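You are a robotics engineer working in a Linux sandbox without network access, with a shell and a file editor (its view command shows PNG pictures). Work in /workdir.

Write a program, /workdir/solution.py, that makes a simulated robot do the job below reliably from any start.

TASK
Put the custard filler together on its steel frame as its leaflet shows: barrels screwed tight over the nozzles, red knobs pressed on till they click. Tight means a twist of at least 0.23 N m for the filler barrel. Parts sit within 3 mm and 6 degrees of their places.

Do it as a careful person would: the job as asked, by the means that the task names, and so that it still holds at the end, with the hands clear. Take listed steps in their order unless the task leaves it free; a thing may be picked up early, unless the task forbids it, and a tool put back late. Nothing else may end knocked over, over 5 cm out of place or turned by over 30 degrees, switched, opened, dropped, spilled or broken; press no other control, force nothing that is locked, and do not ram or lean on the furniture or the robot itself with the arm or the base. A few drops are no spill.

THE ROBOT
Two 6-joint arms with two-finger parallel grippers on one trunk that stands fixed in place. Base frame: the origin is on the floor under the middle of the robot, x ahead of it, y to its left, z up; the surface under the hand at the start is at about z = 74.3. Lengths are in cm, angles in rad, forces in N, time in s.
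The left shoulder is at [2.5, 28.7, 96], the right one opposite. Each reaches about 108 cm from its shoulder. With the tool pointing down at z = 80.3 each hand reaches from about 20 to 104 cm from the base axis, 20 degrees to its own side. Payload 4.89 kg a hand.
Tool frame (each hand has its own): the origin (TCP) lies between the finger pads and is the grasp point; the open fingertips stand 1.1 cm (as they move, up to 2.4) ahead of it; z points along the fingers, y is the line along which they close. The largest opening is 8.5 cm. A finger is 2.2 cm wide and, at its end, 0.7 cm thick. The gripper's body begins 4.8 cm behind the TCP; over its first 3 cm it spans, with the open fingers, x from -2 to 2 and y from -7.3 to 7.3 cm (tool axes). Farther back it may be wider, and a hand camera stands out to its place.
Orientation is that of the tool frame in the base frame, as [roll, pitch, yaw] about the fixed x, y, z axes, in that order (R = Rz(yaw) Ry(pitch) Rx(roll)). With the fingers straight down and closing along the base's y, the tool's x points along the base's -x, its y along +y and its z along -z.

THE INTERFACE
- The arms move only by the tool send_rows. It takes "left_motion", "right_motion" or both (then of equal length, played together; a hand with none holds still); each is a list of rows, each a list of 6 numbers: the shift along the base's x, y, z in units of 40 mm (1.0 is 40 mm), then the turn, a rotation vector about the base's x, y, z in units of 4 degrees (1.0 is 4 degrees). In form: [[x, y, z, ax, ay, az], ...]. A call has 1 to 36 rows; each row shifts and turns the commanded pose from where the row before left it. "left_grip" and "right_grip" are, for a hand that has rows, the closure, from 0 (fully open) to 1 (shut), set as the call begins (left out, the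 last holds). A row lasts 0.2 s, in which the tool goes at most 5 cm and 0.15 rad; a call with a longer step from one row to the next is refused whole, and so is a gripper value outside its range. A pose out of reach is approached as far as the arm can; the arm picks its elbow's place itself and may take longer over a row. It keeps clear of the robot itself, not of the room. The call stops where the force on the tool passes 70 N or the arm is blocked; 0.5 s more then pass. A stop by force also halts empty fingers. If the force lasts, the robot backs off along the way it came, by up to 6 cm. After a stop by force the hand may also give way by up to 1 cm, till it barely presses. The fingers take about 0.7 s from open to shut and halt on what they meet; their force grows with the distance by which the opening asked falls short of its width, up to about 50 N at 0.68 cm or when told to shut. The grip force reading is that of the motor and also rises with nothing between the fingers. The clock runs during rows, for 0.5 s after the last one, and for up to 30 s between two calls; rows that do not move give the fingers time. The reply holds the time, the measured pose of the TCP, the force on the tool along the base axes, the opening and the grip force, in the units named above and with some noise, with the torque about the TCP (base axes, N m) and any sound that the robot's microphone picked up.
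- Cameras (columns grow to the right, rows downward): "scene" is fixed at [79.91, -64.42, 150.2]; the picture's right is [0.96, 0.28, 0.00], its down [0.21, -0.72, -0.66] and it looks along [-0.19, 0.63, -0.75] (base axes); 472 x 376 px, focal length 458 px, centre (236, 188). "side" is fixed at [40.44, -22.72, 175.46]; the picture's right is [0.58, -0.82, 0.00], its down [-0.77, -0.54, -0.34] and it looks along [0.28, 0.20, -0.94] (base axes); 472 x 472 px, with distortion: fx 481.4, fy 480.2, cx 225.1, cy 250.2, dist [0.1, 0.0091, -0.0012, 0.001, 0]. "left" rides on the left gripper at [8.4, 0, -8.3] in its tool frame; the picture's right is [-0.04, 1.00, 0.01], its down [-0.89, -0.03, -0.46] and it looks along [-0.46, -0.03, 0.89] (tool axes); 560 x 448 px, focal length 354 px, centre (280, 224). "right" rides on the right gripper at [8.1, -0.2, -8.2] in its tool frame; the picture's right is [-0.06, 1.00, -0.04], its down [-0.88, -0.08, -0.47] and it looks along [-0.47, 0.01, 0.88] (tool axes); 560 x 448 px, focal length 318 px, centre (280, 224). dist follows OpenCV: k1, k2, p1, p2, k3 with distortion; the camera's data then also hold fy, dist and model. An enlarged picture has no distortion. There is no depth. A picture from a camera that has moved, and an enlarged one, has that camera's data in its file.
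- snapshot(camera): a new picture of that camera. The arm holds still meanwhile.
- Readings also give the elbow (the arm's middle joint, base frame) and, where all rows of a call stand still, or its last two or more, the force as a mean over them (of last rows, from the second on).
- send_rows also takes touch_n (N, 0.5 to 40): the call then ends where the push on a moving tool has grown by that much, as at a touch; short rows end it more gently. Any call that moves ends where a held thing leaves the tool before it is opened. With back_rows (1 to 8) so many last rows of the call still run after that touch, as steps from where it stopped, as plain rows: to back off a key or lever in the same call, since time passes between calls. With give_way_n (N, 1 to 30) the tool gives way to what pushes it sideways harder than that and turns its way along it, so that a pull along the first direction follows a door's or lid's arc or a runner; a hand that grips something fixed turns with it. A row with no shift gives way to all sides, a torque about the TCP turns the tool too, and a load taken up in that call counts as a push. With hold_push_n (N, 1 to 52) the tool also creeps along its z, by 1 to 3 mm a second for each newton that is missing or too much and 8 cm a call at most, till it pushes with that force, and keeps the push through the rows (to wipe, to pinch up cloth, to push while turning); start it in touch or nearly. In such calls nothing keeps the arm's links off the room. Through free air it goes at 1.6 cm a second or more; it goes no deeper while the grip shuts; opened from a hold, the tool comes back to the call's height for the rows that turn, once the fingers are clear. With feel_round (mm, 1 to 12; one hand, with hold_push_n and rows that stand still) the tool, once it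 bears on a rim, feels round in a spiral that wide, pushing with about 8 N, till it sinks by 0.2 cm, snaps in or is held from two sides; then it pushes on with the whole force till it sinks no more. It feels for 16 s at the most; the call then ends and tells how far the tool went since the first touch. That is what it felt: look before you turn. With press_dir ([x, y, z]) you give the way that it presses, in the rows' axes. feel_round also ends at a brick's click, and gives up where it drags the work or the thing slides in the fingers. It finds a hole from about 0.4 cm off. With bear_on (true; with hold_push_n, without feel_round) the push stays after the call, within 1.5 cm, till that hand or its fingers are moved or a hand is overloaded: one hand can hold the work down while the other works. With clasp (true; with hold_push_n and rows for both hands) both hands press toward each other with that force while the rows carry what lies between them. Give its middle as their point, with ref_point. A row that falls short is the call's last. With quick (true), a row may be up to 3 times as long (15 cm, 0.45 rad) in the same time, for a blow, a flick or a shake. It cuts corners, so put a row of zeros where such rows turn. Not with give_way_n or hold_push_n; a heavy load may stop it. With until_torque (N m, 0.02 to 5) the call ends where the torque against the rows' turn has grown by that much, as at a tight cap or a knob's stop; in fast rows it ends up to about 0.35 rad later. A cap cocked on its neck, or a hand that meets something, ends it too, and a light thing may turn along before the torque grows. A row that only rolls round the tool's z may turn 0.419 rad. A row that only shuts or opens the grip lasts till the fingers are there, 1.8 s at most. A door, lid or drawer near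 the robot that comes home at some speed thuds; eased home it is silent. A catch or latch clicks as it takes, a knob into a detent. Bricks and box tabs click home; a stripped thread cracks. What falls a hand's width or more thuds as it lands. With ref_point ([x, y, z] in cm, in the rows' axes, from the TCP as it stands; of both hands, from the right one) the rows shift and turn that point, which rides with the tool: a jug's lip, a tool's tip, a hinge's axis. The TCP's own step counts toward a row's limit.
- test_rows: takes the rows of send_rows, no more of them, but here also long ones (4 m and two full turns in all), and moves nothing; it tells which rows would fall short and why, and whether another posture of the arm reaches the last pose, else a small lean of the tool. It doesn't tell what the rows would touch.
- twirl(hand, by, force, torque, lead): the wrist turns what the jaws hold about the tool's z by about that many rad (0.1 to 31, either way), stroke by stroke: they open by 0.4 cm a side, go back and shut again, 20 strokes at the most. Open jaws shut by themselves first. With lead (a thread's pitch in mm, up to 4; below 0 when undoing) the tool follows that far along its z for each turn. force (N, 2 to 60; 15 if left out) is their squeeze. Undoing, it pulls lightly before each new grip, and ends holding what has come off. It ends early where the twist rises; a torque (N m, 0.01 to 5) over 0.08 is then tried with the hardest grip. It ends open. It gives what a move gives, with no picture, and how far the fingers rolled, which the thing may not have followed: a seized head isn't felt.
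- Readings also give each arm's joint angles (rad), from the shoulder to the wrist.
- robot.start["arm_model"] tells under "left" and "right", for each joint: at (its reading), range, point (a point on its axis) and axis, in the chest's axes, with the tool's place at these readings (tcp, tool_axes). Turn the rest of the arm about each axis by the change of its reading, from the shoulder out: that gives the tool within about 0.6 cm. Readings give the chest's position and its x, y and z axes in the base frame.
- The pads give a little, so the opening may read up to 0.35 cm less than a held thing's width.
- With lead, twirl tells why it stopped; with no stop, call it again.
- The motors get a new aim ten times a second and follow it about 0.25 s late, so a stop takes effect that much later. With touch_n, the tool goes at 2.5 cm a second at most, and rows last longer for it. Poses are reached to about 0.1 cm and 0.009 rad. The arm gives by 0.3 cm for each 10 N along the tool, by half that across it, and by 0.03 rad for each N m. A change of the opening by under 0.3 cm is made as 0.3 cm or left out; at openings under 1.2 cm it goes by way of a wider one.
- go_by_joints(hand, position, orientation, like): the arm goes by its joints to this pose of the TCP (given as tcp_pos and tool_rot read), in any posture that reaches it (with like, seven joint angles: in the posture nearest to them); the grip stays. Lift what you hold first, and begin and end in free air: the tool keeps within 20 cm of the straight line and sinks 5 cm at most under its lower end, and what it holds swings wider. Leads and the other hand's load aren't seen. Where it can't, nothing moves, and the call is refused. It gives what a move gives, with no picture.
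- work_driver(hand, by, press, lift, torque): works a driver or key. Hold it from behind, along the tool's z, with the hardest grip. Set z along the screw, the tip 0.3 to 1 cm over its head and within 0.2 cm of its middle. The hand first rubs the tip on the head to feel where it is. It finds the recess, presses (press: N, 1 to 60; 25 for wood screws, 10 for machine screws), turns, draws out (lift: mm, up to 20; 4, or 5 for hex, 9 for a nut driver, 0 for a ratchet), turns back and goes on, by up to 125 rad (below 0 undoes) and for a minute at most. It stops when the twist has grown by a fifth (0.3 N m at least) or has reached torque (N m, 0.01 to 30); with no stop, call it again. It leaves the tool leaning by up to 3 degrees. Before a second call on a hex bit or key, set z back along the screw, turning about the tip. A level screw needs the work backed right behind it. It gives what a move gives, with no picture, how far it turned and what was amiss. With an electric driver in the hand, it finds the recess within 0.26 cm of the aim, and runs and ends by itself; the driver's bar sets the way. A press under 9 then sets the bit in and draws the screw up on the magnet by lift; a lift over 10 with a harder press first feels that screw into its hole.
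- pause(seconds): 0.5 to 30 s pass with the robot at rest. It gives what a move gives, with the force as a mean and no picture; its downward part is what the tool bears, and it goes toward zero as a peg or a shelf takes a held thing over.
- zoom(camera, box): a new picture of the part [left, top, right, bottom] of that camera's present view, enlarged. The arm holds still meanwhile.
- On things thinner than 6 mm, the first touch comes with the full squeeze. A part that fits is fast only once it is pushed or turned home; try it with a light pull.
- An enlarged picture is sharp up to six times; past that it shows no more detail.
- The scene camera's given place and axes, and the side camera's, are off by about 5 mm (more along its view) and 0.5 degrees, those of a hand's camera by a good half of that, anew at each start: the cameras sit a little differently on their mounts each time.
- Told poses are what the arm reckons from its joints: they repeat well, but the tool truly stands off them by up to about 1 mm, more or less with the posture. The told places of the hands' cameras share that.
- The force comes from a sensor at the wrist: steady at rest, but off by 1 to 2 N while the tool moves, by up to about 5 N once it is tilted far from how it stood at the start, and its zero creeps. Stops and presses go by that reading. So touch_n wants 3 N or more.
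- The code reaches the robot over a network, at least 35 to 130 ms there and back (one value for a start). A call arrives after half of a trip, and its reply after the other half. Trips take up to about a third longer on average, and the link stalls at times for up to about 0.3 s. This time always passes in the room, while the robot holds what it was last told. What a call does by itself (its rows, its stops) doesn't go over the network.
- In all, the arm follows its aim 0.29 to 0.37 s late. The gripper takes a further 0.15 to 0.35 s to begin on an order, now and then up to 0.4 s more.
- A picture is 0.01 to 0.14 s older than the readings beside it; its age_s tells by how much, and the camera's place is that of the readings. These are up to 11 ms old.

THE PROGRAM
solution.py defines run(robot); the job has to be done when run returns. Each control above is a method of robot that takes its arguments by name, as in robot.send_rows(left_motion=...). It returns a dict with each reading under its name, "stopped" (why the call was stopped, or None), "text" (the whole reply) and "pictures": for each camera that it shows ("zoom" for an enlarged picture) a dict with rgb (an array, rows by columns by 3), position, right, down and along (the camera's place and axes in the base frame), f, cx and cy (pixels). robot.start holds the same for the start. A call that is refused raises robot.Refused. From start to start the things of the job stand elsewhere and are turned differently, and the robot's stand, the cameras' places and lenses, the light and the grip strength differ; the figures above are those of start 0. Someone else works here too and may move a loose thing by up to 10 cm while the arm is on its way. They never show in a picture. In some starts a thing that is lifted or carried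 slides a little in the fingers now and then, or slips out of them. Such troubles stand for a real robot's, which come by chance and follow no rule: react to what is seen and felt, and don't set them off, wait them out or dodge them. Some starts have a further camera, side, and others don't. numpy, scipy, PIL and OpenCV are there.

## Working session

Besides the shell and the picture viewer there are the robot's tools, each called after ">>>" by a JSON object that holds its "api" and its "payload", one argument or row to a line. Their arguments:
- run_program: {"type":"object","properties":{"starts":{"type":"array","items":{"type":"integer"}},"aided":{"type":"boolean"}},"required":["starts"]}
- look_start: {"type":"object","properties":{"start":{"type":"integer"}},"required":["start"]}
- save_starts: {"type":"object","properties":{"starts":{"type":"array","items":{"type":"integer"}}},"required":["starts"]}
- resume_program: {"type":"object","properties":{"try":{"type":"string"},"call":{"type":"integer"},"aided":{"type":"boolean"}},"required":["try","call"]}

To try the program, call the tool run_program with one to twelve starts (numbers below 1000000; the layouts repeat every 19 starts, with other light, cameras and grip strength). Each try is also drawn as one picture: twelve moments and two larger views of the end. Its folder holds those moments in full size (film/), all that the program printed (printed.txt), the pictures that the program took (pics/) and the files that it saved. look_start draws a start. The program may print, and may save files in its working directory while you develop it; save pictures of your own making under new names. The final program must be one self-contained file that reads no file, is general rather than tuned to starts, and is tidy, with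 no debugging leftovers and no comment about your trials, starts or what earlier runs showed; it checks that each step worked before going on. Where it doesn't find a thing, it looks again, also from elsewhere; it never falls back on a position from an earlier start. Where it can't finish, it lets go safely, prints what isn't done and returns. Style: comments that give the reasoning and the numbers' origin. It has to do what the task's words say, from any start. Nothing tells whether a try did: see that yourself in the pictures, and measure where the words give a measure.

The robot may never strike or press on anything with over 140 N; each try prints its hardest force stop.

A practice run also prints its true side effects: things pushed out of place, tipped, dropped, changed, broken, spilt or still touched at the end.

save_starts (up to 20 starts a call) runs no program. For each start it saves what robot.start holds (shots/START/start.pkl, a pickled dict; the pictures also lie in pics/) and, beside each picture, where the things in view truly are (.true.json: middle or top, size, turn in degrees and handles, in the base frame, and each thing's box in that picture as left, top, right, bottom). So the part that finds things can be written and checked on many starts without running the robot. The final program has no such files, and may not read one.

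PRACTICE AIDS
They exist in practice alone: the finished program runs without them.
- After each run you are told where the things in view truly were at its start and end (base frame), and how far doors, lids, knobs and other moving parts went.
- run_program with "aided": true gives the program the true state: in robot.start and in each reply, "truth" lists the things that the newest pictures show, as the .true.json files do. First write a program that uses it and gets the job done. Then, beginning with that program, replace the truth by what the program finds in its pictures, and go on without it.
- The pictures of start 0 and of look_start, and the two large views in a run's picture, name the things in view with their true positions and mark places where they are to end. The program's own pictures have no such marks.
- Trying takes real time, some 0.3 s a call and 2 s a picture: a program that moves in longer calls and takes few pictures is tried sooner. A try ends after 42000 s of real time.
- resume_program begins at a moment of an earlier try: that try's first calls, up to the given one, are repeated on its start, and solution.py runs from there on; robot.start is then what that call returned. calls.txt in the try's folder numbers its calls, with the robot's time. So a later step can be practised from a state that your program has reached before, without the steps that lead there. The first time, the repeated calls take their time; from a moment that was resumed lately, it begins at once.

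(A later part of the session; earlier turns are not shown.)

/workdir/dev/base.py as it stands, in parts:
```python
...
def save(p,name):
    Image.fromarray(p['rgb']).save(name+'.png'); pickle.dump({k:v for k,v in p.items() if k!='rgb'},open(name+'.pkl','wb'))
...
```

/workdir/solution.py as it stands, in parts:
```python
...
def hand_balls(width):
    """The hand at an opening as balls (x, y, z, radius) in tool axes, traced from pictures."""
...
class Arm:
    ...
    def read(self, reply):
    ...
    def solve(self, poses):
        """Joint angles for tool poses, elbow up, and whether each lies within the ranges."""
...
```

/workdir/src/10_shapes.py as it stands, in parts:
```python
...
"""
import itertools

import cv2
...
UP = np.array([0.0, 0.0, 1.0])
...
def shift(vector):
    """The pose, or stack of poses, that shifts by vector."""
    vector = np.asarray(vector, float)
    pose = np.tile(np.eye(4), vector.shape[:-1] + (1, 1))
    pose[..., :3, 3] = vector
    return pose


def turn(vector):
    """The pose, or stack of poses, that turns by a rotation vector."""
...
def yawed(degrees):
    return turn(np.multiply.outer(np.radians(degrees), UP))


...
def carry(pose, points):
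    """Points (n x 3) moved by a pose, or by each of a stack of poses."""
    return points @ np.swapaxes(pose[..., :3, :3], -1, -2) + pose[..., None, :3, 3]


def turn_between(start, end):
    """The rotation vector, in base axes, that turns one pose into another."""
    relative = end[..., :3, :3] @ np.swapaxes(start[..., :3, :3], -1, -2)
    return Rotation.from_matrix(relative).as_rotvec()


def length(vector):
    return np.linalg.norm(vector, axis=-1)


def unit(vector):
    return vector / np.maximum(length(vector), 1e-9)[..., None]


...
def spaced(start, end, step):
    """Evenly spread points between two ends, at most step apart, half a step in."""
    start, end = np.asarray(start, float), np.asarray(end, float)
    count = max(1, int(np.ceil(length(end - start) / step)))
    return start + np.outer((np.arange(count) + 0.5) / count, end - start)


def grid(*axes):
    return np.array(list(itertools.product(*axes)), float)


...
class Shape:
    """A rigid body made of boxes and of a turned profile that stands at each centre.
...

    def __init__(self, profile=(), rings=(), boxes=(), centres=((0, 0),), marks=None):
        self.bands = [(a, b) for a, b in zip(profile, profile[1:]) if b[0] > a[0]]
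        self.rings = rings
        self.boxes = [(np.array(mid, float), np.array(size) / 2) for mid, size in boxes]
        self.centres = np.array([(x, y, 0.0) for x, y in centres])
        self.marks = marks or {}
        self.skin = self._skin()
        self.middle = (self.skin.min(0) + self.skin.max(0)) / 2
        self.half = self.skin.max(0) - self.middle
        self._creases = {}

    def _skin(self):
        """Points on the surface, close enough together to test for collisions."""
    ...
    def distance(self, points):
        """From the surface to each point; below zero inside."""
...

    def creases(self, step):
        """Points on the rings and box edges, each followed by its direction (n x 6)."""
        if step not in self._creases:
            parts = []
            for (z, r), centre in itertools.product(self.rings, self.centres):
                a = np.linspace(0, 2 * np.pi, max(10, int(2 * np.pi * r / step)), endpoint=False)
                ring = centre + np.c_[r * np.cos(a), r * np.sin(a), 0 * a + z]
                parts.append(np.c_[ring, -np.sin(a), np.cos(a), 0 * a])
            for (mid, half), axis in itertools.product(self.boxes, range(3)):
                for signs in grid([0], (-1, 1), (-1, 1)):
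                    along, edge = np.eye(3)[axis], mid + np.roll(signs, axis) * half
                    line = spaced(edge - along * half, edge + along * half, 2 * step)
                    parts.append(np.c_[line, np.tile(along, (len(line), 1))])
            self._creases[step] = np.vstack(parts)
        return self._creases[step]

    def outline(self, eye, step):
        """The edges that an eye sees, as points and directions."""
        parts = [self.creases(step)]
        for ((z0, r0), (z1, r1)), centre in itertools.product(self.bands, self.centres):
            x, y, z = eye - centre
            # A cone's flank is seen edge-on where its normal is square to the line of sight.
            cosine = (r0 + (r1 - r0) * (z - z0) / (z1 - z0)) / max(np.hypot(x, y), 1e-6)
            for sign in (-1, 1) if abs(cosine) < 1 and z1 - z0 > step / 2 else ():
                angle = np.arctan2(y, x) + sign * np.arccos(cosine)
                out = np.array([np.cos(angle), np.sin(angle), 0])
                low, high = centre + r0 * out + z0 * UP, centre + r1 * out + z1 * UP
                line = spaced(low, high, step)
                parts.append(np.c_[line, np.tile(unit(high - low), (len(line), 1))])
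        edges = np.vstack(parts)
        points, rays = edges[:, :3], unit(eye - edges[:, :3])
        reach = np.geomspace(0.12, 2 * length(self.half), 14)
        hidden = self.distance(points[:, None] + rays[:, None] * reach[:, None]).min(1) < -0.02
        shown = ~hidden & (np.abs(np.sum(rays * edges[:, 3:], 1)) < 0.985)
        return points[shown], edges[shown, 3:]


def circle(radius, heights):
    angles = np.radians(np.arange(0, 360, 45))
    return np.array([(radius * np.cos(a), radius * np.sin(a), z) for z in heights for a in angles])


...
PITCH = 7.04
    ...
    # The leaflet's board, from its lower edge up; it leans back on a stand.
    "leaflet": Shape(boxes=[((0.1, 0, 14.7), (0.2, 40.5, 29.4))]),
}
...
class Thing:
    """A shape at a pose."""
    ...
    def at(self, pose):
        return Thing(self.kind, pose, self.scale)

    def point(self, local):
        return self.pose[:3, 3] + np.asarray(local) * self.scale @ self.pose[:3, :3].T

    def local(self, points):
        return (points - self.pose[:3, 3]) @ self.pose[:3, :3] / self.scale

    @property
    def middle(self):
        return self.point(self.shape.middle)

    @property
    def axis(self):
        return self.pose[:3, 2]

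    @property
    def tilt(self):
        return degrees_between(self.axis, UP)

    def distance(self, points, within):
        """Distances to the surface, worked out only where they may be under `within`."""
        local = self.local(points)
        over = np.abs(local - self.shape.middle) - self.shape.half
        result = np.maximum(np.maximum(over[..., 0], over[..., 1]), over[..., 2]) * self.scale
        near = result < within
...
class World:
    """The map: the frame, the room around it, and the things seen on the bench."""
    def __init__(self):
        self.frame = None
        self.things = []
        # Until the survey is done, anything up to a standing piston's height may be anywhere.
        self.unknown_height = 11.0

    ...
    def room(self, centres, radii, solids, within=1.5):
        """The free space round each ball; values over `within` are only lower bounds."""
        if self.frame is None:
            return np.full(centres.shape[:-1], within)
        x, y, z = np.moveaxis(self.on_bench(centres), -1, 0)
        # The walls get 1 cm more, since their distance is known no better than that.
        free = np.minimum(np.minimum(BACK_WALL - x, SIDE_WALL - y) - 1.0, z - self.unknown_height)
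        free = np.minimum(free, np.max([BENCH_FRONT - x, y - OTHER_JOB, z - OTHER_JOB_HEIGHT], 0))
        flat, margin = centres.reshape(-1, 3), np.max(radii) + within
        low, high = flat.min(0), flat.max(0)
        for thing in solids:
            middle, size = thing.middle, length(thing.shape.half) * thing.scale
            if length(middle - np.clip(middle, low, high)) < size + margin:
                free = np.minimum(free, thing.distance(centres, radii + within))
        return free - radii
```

View /workdir/pics/m1.png

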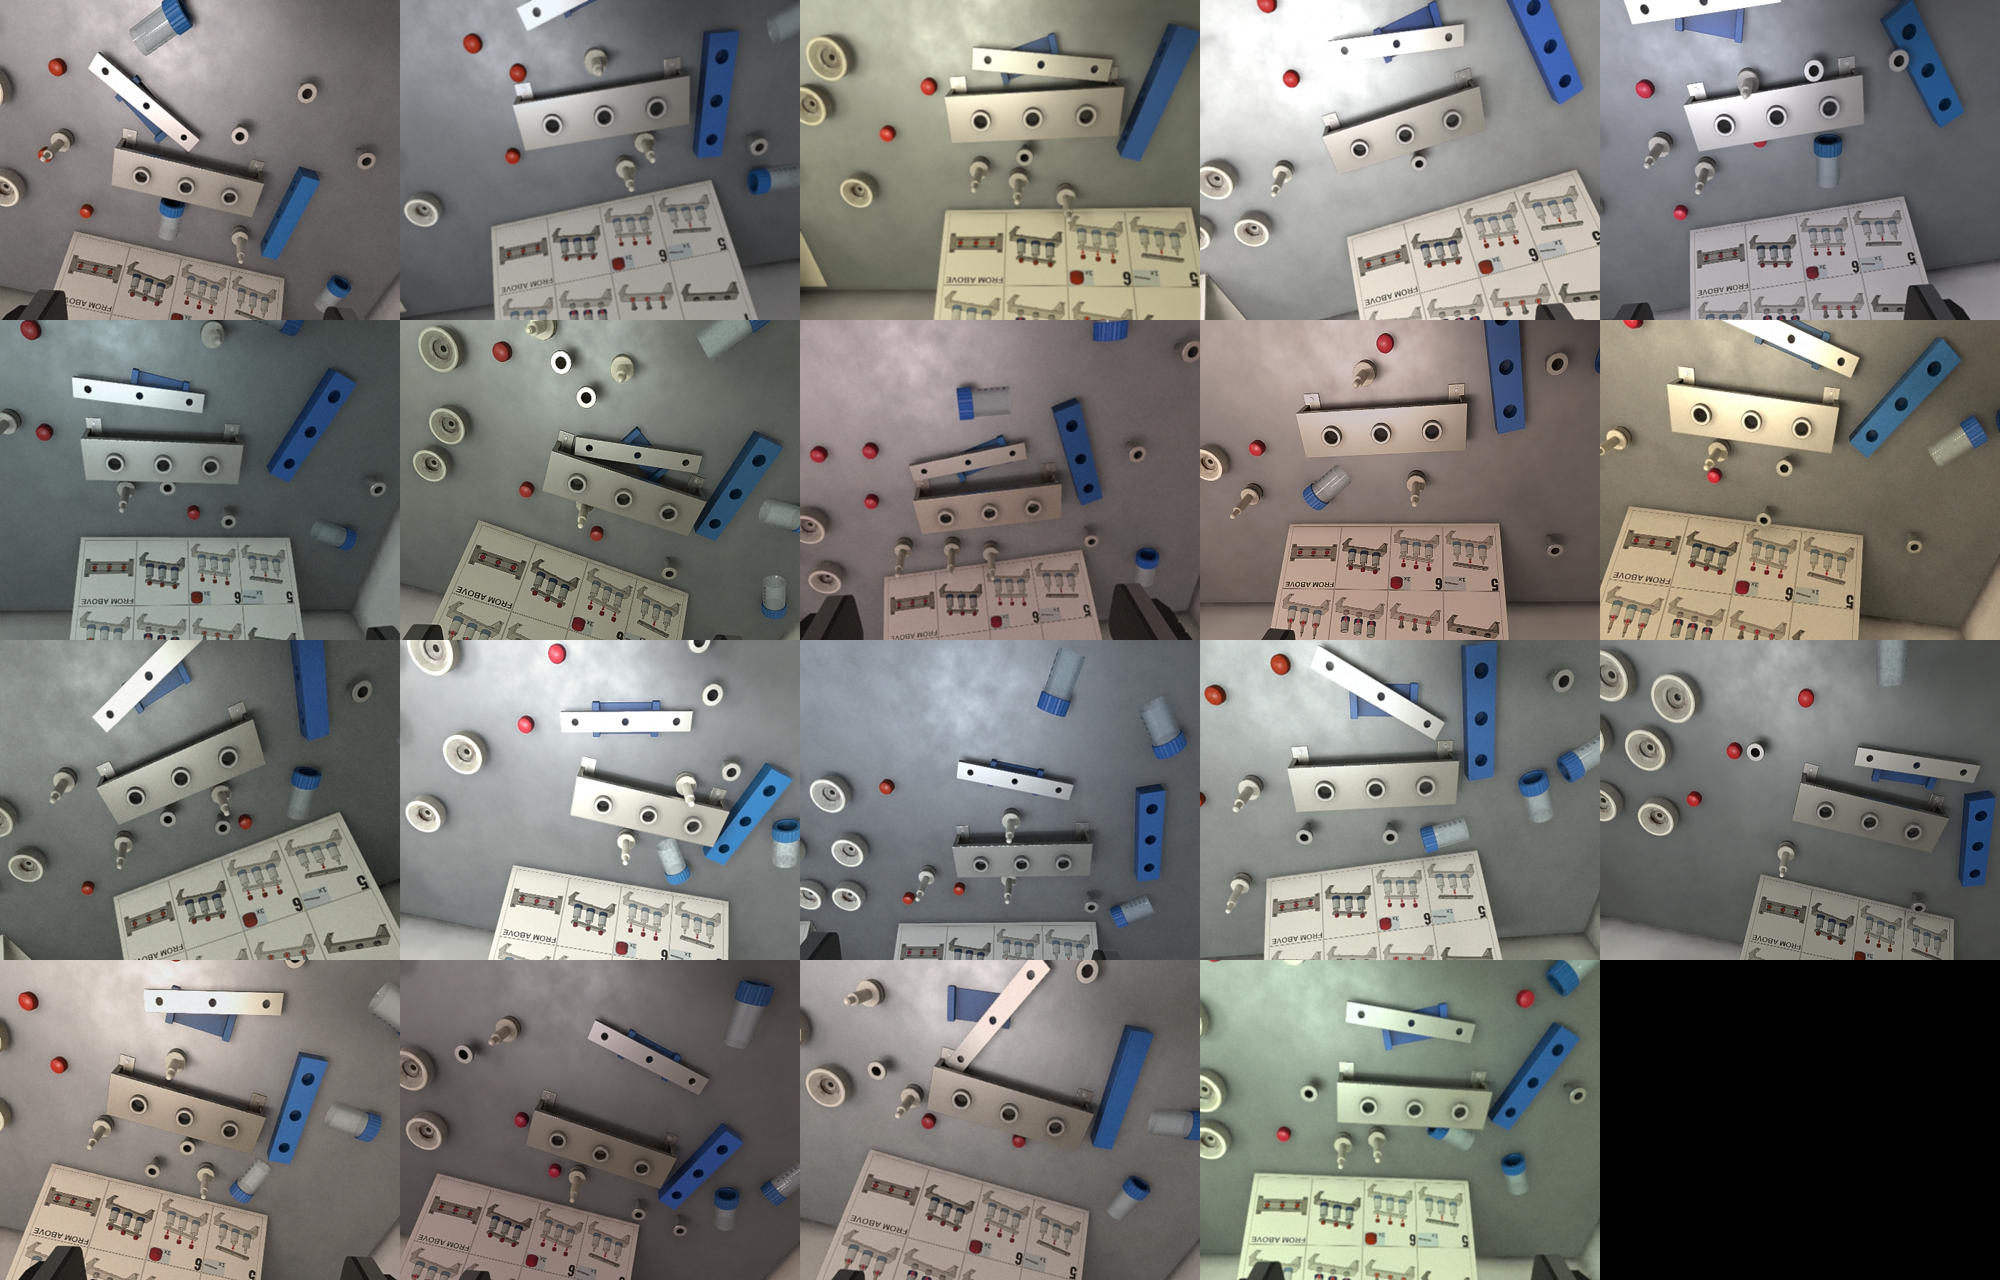

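```bash
cd /workdir && cat > src/30_vision.py <<'E'


# ---------------------------------------------------------------------------------- vision

def camera_pose(picture):
    pose = shift(picture["position"])
    pose[:3, :3] = Rotation.from_matrix(
        np.c_[picture["right"], picture["down"], picture["along"]]).as_matrix()
    return pose


def sample(image, pixels):
    """The image at pixel places (... x 2); a pixel's middle lies at a half."""
    flat = np.asarray(pixels, np.float32).reshape(-1, 2) - np.float32(0.5)
    block = np.resize(flat, (len(flat) // 1000 + 1, 1000, 2))  # OpenCV limits a map's sides
    values = cv2.remap(image, block, None, cv2.INTER_LINEAR, borderMode=cv2.BORDER_REPLICATE)
    return values.reshape(block.size // 2, -1)[:len(flat)].reshape(pixels.shape[:-1] + image.shape[2:])


class Camera:
    """A camera that rides on an arm, or stands fixed."""

    def __init__(self, robot, name, world, arm=None):
        self.robot, self.name, self.world, self.arm = robot, name, world, arm
        picture = robot.start["pictures"][name]
        self.told_mount = np.linalg.inv(arm.told if arm else np.eye(4)) @ camera_pose(picture)
        self.fix = np.eye(4)  # from the told pose to the true one
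        self.focal, self.size = picture["f"], np.array(picture["rgb"].shape[1::-1], float)

    @property
    def mount(self):
        return self.told_mount @ self.fix

    def view(self, target, span):
        """A picture, enlarged so that it is `span` cm high at the target."""
        pose = self.arm.pose @ self.mount if self.arm else self.mount
        x, y, depth = carry(np.linalg.inv(pose), np.array([target]))[0]
        per_cm = self.focal / max(depth, 1)
        half = self.size / 2 * np.clip(per_cm * span / self.size[1], 1 / 6, 1)
        middle = np.clip(self.size / 2 + per_cm * np.array([x, y]), half, self.size - half)
        box = [int(v) for v in np.r_[middle - half, middle + half]]
        return View(self.robot.zoom(camera=self.name, box=box)["pictures"]["zoom"], self)


class View:
    """A picture, with what is needed to compare it with shapes."""

    def __init__(self, picture, camera):
        self.camera, self.told = camera, camera_pose(picture)
        self.focal, self.centre = picture["f"], np.array([picture["cx"], picture["cy"]])
        rgb = np.asarray(picture["rgb"], np.float32)
        self.size = np.array(rgb.shape[1::-1])
        balls = np.vstack([arm.balls() for arm in camera.world.arms])
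        self.robot_balls = balls[length(balls[:, :3] - self.eye) > balls[:, 3] + 1]
        # Logarithms make an edge's strength independent of exposure. Most of any picture
        # is grey bench or steel, so taking off the median takes off the colour cast.
        self.logs = np.log(cv2.GaussianBlur(rgb, (0, 0), 0.9) + 20)
        self.logs -= np.median((self.logs - self.logs[..., 1:2])[::4, ::4], (0, 1))
        dx, dy = (cv2.Scharr(self.logs, -1, i, 1 - i, scale=1 / 32) for i in (1, 0))
        tensor = np.stack([dx * dx - dy * dy, 2 * dx * dy, dx * dx + dy * dy], -1).mean(2)
        self.grain = max(0.003, np.sqrt(np.percentile(tensor[::4, ::4, 2], 40)))
        # Each pixel's edge direction as a doubled angle; of length 1 on a clear edge, 0 in grain.
        tensor = cv2.GaussianBlur(tensor, (0, 0), 1.1)
        self.edges = tensor[..., :2] / (tensor[..., 2:] + np.float32(2.5 * self.grain) ** 2)

    @property
    def pose(self):
        offset = self.camera.arm.offset if self.camera.arm else np.zeros(3)
        return shift(offset) @ self.told @ self.camera.fix

    @property
    def eye(self):
        return self.pose[:3, 3]

    def project(self, points):
        pose = self.pose
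        local = (points - pose[:3, 3]) @ pose[:3, :3]
        return self.centre + self.focal * local[..., :2] / np.maximum(local[..., 2:], 0.01)

    def per_cm(self, point):
        return self.focal / length(point - self.eye)

    def contains(self, points):
        pixels = self.project(points)
        return np.all((pixels > 3) & (pixels < self.size - 3), -1)

    def normals(self, points, directions):
        along = unit(self.project(points + 0.01 * directions) - self.project(points))
        return along[:, ::-1] * [1, -1]

    def sees(self, points, solids):
        """Which points are in the picture, with neither the robot nor a known thing before them."""
        seen = self.contains(points)
        eye = self.eye
        rays, far = unit(eye - points), length(eye - points)
        to_ball = self.robot_balls[:, None, :3] - points
        along = np.clip(np.sum(to_ball * rays, -1), 0.2, far)
        seen &= np.all(length(to_ball - along[..., None] * rays) > self.robot_balls[:, 3:] + 0.05, 0)
        steps = np.minimum(np.arange(0.3, 30, 0.3), far[:, None])
        for thing in solids:
            to_thing = thing.middle - points
            aside = length(to_thing - np.maximum(np.sum(to_thing * rays, -1), 0)[:, None] * rays)
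            test = seen & (aside < thing.radius)
            if test.any():
                path = points[test, None] + rays[test, None] * steps[test, :, None]
                seen[test] = thing.distance(path, 0.1).min(1) > 0.04
        return seen

    def shows(self, colour, points):
        red, green, blue = np.moveaxis(sample(self.logs, self.project(points)), -1, 0)
        is_red, is_blue = red - green > 0.4, blue - red > 0.35
        return {"red": is_red, "blue": is_blue, "plain": ~is_red & ~is_blue}[colour]

    def agreement(self, pixels, normals):
        """How well the picture's edges run square to the normals there, from -1 to 1."""
        x, y = normals.T
        return np.sum(sample(self.edges, pixels) * np.float32([x * x - y * y, 2 * x * y]).T, -1)

    def nearest_edges(self, pixels, normals, reach):
        """For each pixel, how far along its normal the likeliest edge lies, and how clear it is."""
        offsets = np.arange(-int(reach) - 3, int(reach) + 4)
        line = pixels[:, None] + normals[:, None] * offsets[:, None]
        sideways = normals[:, None, ::-1] * [1.5, -1.5]
        profile = sample(self.logs, np.stack([line - sideways, line, line + sideways])).mean(0)
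        slope = np.sqrt(np.mean(np.square(profile[:, 2:] - profile[:, :-2]), -1)) / 2
        before, here, after = slope[:, :-2], slope[:, 1:-1], slope[:, 2:]
        peak = (here >= before) & (here > after) & (here > 1.8 * self.grain)
        place = offsets[2:-2] + peak * (after - before) / np.maximum(4 * here - 2 * (before + after), 1e-9)
        clear = peak * here / (here + 6 * self.grain)
        best = np.arange(len(pixels)), np.argmax(clear * np.exp(-1.5 * (place / reach) ** 2), 1)
        return place[best], clear[best]


def sighted(thing, views, solids):
    """For each view that shows some of the thing: its visible edge points and their directions."""
    for view in views:
        if view.contains(thing.point(thing.shape.skin[::7])).any():
            points, directions = thing.outline(view.eye)
            seen = view.sees(points, solids)
            if seen.sum() >= 6:
                yield view, points[seen], directions[seen]


def adjust(place, slack, views, solids, reach):
    """Finds the values for which the outline of place(values) lies on the pictures' edges.

    slack is each value's likely size; reach is how far, in cm, an edge may lie off at first.
    """
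    values, slack = np.zeros(len(slack)), np.array(slack, float)
    free = np.flatnonzero(slack)
    for round_, now in enumerate(np.geomspace(reach, 0.07, 9)):
        thing = place(values * slack)
        if round_ % 4 == 0:
            sights = [(view, thing.local(points), directions @ thing.pose[:3, :3])
                      for view, points, directions in sighted(thing, views, solids)]
        if not sights:
            break
        lines, misses, weights = [], [], []
        for view, local, directions in sights:
            points, per_cm = thing.point(local), view.per_cm(thing.middle)
            pixels = view.project(points)
            normals = view.normals(points, directions @ thing.pose[:3, :3].T)
            span = max(now * per_cm, 2.0)
            miss, clear = view.nearest_edges(pixels, normals, span)
            lines.append((view, local, pixels, normals / per_cm))
            misses.append(miss / per_cm)
            # A point is trusted to 0.5 mm and half a pixel; far misses are other things' edges.
            weights.append(clear / (1 + (2 * miss / span) ** 2) ** 2 / (0.05 + 0.5 / per_cm) ** 2)
        columns = []
        for index in free:
            nudged = place((values + 0.01 * (np.arange(len(slack)) == index)) * slack)
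            columns.append(np.concatenate([
                np.sum((view.project(nudged.point(local)) - pixels) * normals, 1) / 0.01
                for view, local, pixels, normals in lines]))
        weighted = np.array(columns) * np.concatenate(weights)
        values[free] += np.linalg.solve(weighted @ np.transpose(columns) + np.eye(len(free)),
                                        weighted @ np.concatenate(misses) - values[free])
    return place(values * slack)


def fit(thing, views, solids, shifts, turns=(0, 0, 0), reach=0.4, basis=None):
    """The thing moved onto its edges, by about that many cm along and degrees about basis' axes."""
    basis = shift(thing.middle) if basis is None else basis
    within = np.linalg.inv(basis) @ thing.pose
    return adjust(lambda values: thing.at(basis @ shift(values[:3]) @ turn(values[3:]) @ within),
                  np.r_[shifts, np.radians(turns)], views, solids, reach)


def likeness(thing, views, solids):
    """The share of its visible outline and colours that the pictures bear out; None if unseen."""
    hits, colours = [], {}
    for view, points, directions in sighted(thing, views, solids):
        pixels, normals = view.project(points), view.normals(points, directions)
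        near = 0.8 + 0.05 * view.per_cm(thing.middle)
        miss, clear = view.nearest_edges(pixels, normals, near)
        hits.extend((clear > 0) & (np.abs(miss) < near) & (view.agreement(pixels, normals) > 0.3))
        for colour, marks in thing.shape.marks.items():
            marks = thing.point(marks)
            colours.setdefault(colour, [True]).extend(view.shows(colour, marks)[view.sees(marks, solids)])
    if len(hits) < 15:
        return None
    return np.mean(hits) * np.prod([min(1, 1.25 * np.mean(shown)) for shown in colours.values()])


def matches(model, attitudes, spots, view):
    """Where in a view the model may lie, as (score, pose): a spot shifted onto an attitude."""
    size = 2 * int(1.6 * view.per_cm(spots[np.argmin(length(spots - view.eye))])) + 1
    busy = cv2.dilate(length(view.edges), np.ones((size, size), np.uint8))
    spots = spots[view.contains(spots)]
    spots = spots[sample(busy, view.project(spots)) > 0.7]
    # Within a tile of 12 cm a thing is seen from much the same side.
    tiles = np.floor(spots[:, 0] / 12) * 100 + np.floor(spots[:, 1] / 12)
    found = []
    for tile, attitude in itertools.product(np.unique(tiles), attitudes):
        here = spots[tiles == tile]
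        thing = model.at(shift(here.mean(0)) @ attitude)
        shifts = (here - here.mean(0))[:, None]
        for colour, marks in thing.shape.marks.items():
            shifts = shifts[view.shows(colour, thing.point(marks[::2]) + shifts).mean(1) > 0.45]
        if not len(shifts):
            continue
        points, directions = thing.sketch(view.eye)
        normals = view.normals(points, directions)
        # A dozen points weed out most spots before all of them are tried.
        for count in (12, len(points)):
            moved = points[:count] + shifts
            inside = view.contains(moved)
            scores = (np.sum(view.agreement(view.project(moved), normals[:count]) * inside, 1)
                      / (0.75 * inside.sum(1) + 0.25 * count))
            shifts, scores = shifts[scores > 0.18], scores[scores > 0.18]
        while len(scores):
            best = np.argmax(scores)
            found.append((scores[best], shift(shifts[best, 0]) @ thing.pose))
            apart = length(shifts - shifts[best])[:, 0] > 1.2
            shifts, scores = shifts[apart], scores[apart]
    return found


def find_frame(view, around, top):
    """The frame's rough pose from its three bores, dark discs in a row at about that height."""
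    cell = 0.15
    axis = np.arange(-32, 32, cell)
    plane = np.stack(np.broadcast_arrays(around[0] + axis[:, None], around[1] + axis, top), -1)
    light = sample(view.logs.max(2), view.project(plane))
    dx, dy = np.mgrid[-10:11, -10:11] * cell
    radius, angle = np.hypot(dx, dy), np.arctan2(dy, dx)
    bore = (radius > 0.45) & (radius < 0.75)  # wider than the push bar's holes
    rims = [(radius > 1.0) & (radius < 1.35) & (np.cos(angle - k * np.pi / 3) > 0.85) for k in range(6)]
    discs = np.min([cv2.filter2D(light, -1, rim / rim.sum() - bore / bore.sum()) for rim in rims], 0)
    discs = np.maximum(discs, 0)
    best, frame = 0.2, None  # a bore is at least a fifth darker than its rim
    # The robot faces the bench, so the row runs roughly across its view.
    for yaw, scale in itertools.product(np.arange(-35, 35, 1.0), np.arange(0.92, 1.13, 0.02)):
        step = yawed(yaw)[:2, 1] * PITCH * scale / cell
        ends = [cv2.warpAffine(discs, np.float32([[1, 0, k * step[1]], [0, 1, k * step[0]]]),
                               discs.shape) for k in (-1, 1)]
        _, score, _, (column, row) = cv2.minMaxLoc(discs * ends[0] * ends[1])
        if np.cbrt(score) > best:
            best = np.cbrt(score)
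            frame = Thing("frame", shift(plane[row, column] - 6.2 * scale * UP) @ yawed(yaw), scale)
    return frame


def calibrate(frame, views, solids, frame_slack, reach):
    """Fits the frame's pose and scale together with the errors of the cameras that took the views."""
    cameras = list(dict.fromkeys(view.camera for view in views))
    fixes = [camera.fix for camera in cameras]

    def place(values):
        for camera, fix, error in zip(cameras, fixes, values[5:].reshape(-1, 2, 3)):
            camera.fix = fix @ shift(error[0]) @ turn(error[1])
        return Thing("frame", frame.pose @ shift(values[:3]) @ yawed(values[3]), frame.scale + values[4])

    # A hand's camera is said to sit about 3 mm and 0.3 degrees off its told pose.
    slack = np.r_[np.multiply(frame_slack, [1, 1, 1, 2, 0.04]), ([0.3] * 3 + [0.005] * 3) * len(cameras)]
    return adjust(place, slack, views, solids, reach)
E
python3 - <<'E'
s=open('/workdir/src/10_shapes.py').read()
a=s.index("    def creases(self, step):"); b=s.index("def circle(")
s=s[:a]+'''    def _creases(self):
        """Points on the rings and box edges, each followed by its direction (n x 6)."""
        parts = []
        for (z, r), centre in itertools.product(self.rings, self.centres):
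            a = np.linspace(0, 2 * np.pi, max(10, int(2 * np.pi * r / self.step)), endpoint=False)
            ring = centre + np.c_[r * np.cos(a), r * np.sin(a), 0 * a + z]
            parts.append(np.c_[ring, -np.sin(a), np.cos(a), 0 * a])
        for (mid, half), axis in itertools.product(self.boxes, range(3)):
            for signs in grid([0], (-1, 1), (-1, 1)):
                along, edge = np.eye(3)[axis], mid + np.roll(signs, axis) * half
                line = spaced(edge - along * half, edge + along * half, 2 * self.step)
                parts.append(np.c_[line, np.tile(along, (len(line), 1))])
        return np.vstack(parts)

    def outline(self, eye):
        """The edges that an eye sees, as points and directions."""
        parts = [self.creases]
        for ((z0, r0), (z1, r1)), centre in itertools.product(self.bands, self.centres):
            x, y, z = eye - centre
            # A cone's flank is seen edge-on where its normal is square to the line of sight.
            cosine = (r0 + (r1 - r0) * (z - z0) / (z1 - z0)) / max(np.hypot(x, y), 1e-6)
            # Seen from nearly above, a flank looks short and gets fewer points.
            step = self.step * length(eye - centre) / max(np.hypot(x, y), 1e-6)
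            for sign in (-1, 1) if abs(cosine) < 1 and z1 - z0 > step / 2 else ():
                angle = np.arctan2(y, x) + sign * np.arccos(cosine)
                out = np.array([np.cos(angle), np.sin(angle), 0])
                low, high = centre + r0 * out + z0 * UP, centre + r1 * out + z1 * UP
                line = spaced(low, high, step)
                parts.append(np.c_[line, np.tile(unit(high - low), (len(line), 1))])
        edges = np.vstack(parts)
        points, rays = edges[:, :3], unit(eye - edges[:, :3])
        reach = np.geomspace(0.12, 2 * length(self.half), 24)
        hidden = self.distance(points[:, None] + rays[:, None] * reach[:, None]).min(1) < -0.02
        shown = ~hidden & (np.abs(np.sum(rays * edges[:, 3:], 1)) < 0.985)
        return points[shown], edges[shown, 3:]

    @functools.lru_cache(maxsize=None)
    def sketch(self, side):
        """Up to 90 points of the outline from about that side, in random order."""
        points, directions = self.outline(self.middle + 45 * unit(np.array(side, float)))
        some = np.random.default_rng(0).permutation(len(points))[:90]
        return points[some], directions[some]


'''+s[b:]
s=s.replace("import itertools\n","import functools\nimport itertools\n")
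s=s.replace("centres=((0, 0),), marks=None):","centres=((0, 0),), marks=None, step=0.25):")
s=s.replace("        self.marks = marks or {}\n        self.skin = self._skin()\n","        self.marks, self.step = marks or {}, step\n        self.skin, self.creases = self._skin(), self._creases()\n")
s=s.replace("        self._creases = {}\n","")
s=s.replace('''"leaflet": Shape(boxes=[((0.1, 0, 14.7), (0.2, 40.5, 29.4))]),''','''"leaflet": Shape(boxes=[((0.15, 0, 14.7), (0.3, 40.5, 29.4))], step=0.6),''')
s=s.replace('''    def outline(self, eye, step):
        points, directions = self.shape.outline(self.local(eye), step)
        return self.point(points), directions @ self.pose[:3, :3].T
''','''    def outline(self, eye):
        points, directions = self.shape.outline(self.local(eye))
        return self.point(points), directions @ self.pose[:3, :3].T

    def sketch(self, eye):
        side = np.round(7 * unit(self.local(eye) - self.shape.middle))
        points, directions = self.shape.sketch(tuple(side))
        return self.point(points), directions @ self.pose[:3, :3].T
''')
s=s.replace('''    @property
    def axis(self):''','''    @property
    def radius(self):
        return length(self.shape.half) * self.scale

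    @property
    def skin(self):
        return self.point(self.shape.skin)

    @property
    def axis(self):''')
s=s.replace('''        self.things = []
''','''        self.things, self.arms = [], []
''')
s=s.replace('''            middle, size = thing.middle, length(thing.shape.half) * thing.scale
            if length(middle - np.clip(middle, low, high)) < size + margin:''','''            if length(thing.middle - np.clip(thing.middle, low, high)) < thing.radius + margin:''')
open('/workdir/src/10_shapes.py','w').write(s)
E
cat > dev/off.py <<'E'
"""offline replay of saved views"""
import sys,glob,pickle,time,os,numpy as np,cv2
from PIL import Image
np.set_printoptions(precision=2,suppress=True,linewidth=200)
exec(compile(''.join(open(f).read() for f in sorted(glob.glob('/workdir/src/*.py'))),'/workdir/solution.py','exec'))
NAMES={'push bar':'bar','steel nozzle':'nozzle','white piston':'piston','filler barrel':'barrel','red knob':'knob','nozzle rack':'rack','bar rest':'rest','small nylon mould':'mould'}
class O: pass
def load(d):
    meta=pickle.load(open(d+'/views.pkl','rb')); fs=sorted(glob.glob(d+'/pics/*zoom.png'),key=lambda f:int(os.path.basename(f).split('_')[0]))
    world=World(); cams={}; views=[]
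    fake=O(); world.arms=[fake]
    for n in('left','right','scene'):
        c=O(); c.name=n; c.world=world; c.fix=np.eye(4); c.arm=None
        if n!='scene': c.arm=O(); c.arm.offset=np.zeros(3)
        cams[n]=c
    for m,f in zip(meta,fs):
        pic=dict(m['pic'],rgb=np.array(Image.open(f).convert('RGB')))
        if 'balls' in m: B=m['balls']
        else:
            b=hand_balls(m['width']); B=np.c_[carry(camera_pose(pic)@np.linalg.inv(m['mount']),b[:,:3]),b[:,3]]
        fake.balls=lambda:B
        v=View(pic,cams[m['hand']]); v.meta=m; v.rgb=pic['rgb']; v.tag=m['tag']; views.append(v)
    T={}
    for m in meta:
        for t in m['truth'] or []:
            if t['name'] in NAMES: T[(t['name'],tuple(np.round(np.array(t['centre'])/2)))]=t
    return world,cams,views,list(T.values())
def draw(view,things,solids=(),k=2,crop=None):
    im=cv2.resize(view.rgb,None,fx=k,fy=k,interpolation=cv2.INTER_CUBIC)
    for t in things:
        for _,p,dd in sighted(t,[view],[s for s in solids if s is not t]):
            for q in view.project(p): cv2.circle(im,(int((q[0]*k-.5)*16),int((q[1]*k-.5)*16)),14,(255,0,255),-1,cv2.LINE_AA,4)
    if crop:
        c=view.project(things[0].middle)*k; h=crop*view.per_cm(things[0].middle)*k
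        im=cv2.resize(cv2.getRectSubPix(im,(int(h),int(h)),tuple(map(float,c))),(500,500),interpolation=cv2.INTER_CUBIC)
    return im
def mont(ims,n,out='m1'):
    h=max(i.shape[0] for i in ims);w=max(i.shape[1] for i in ims)
    M=np.zeros((h*((len(ims)+n-1)//n),w*n,3),np.uint8)
    for j,i in enumerate(ims): M[j//n*h:j//n*h+i.shape[0],j%n*w:j%n*w+i.shape[1]]=i
    Image.fromarray(M).save(f'/workdir/pics/{out}.png')
RUNS=['/workdir/runs/008_start0']+sorted(glob.glob('/workdir/runs/009_*'))+sorted(glob.glob('/workdir/runs/010_*'))
def rough(views):
    v=views[0]; P=v.pose; ray=P[:3,:3]@np.r_[(v.size/2-v.centre)/v.focal,1]
    return find_frame(v,P[:3,3]+ray*(80.5-P[2,3])/ray[2],80.5)
E
cat > dev/t1.py <<'E'
from off import *
out={}
for d in RUNS[:int(sys.argv[1])]:
    world,cams,views,T=load(d); t=time.time()
    fr=rough(views)
    L=[v for v in views if v.tag=='cal' and v.camera.name=='left']; R=[v for v in views if v.tag=='cal' and v.camera.name=='right']
    fr=calibrate(fr,views[:1],[],1,.6)
    fr=calibrate(fr,views[:1]+L[:2],[],1,.8)
    fr=calibrate(fr,L,[],1,.6)
    fr=calibrate(fr,L,[],1,.2)
    kn=[t for t in T if t['name']=='red knob'][0]; bar=[t for t in T if t['name']=='push bar'][0]
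    s=f"{d[-7:]} {fr.pose[:3,3]} s {fr.scale:.4f} bar {max(bar['size'])/fr.scale:.2f} tab {kn['foot_top_z'][0]-fr.pose[2,3]:.2f} fix {cams['left'].fix[:3,3]} {np.degrees(turn_between(np.eye(4),cams['left'].fix))} like {likeness(fr,L,[]):.2f}"
    if R:
        f2=calibrate(fr,R,[],1,.6); f2=calibrate(f2,R,[],1,.2); s+=f" R-L {f2.pose[:3,3]-fr.pose[:3,3]} {np.degrees(turn_between(fr.pose,f2.pose))[2]:.2f} {f2.scale-fr.scale:.4f} {likeness(f2,R,[]):.2f}"
        cams['right'].arm.offset=fr.point([0,0,5])-f2.point([0,0,5])
    print(s,round(time.time()-t,1),flush=True)
    out[d]=(fr.pose,fr.scale,cams['left'].fix,cams['right'].fix,cams['right'].arm.offset)
    if d==RUNS[0]: mont([draw(v,[fr]) for v in (L[1],L[3],L[4],R[2])],2)
pickle.dump(out,open('/workdir/dev/cal.pkl','wb'))
E
cd dev && python3 t1.py 3
```

```text
_start0 [73.46 -5.34 74.18] s 1.0056 bar 18.20 tab 0.12 fix [ 0.08 -0.25  0.1 ] [-0.12  0.03  0.01] like 0.84 R-L [-0.    0.04  0.13] -0.15 0.0045 0.82 1.9
_start1 [76.69  9.53 74.43] s 1.0178 bar 18.18 tab -0.03 fix [-0.16  0.08 -0.24] [ 0.26  0.29 -0.2 ] like 0.85 1.6
_start2 [65.61 29.65 73.65] s 1.0544 bar 18.21 tab 0.05 fix [ 0.15  0.06 -0.26] [ 0.47 -0.04  0.08] like 0.53 1.4
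```

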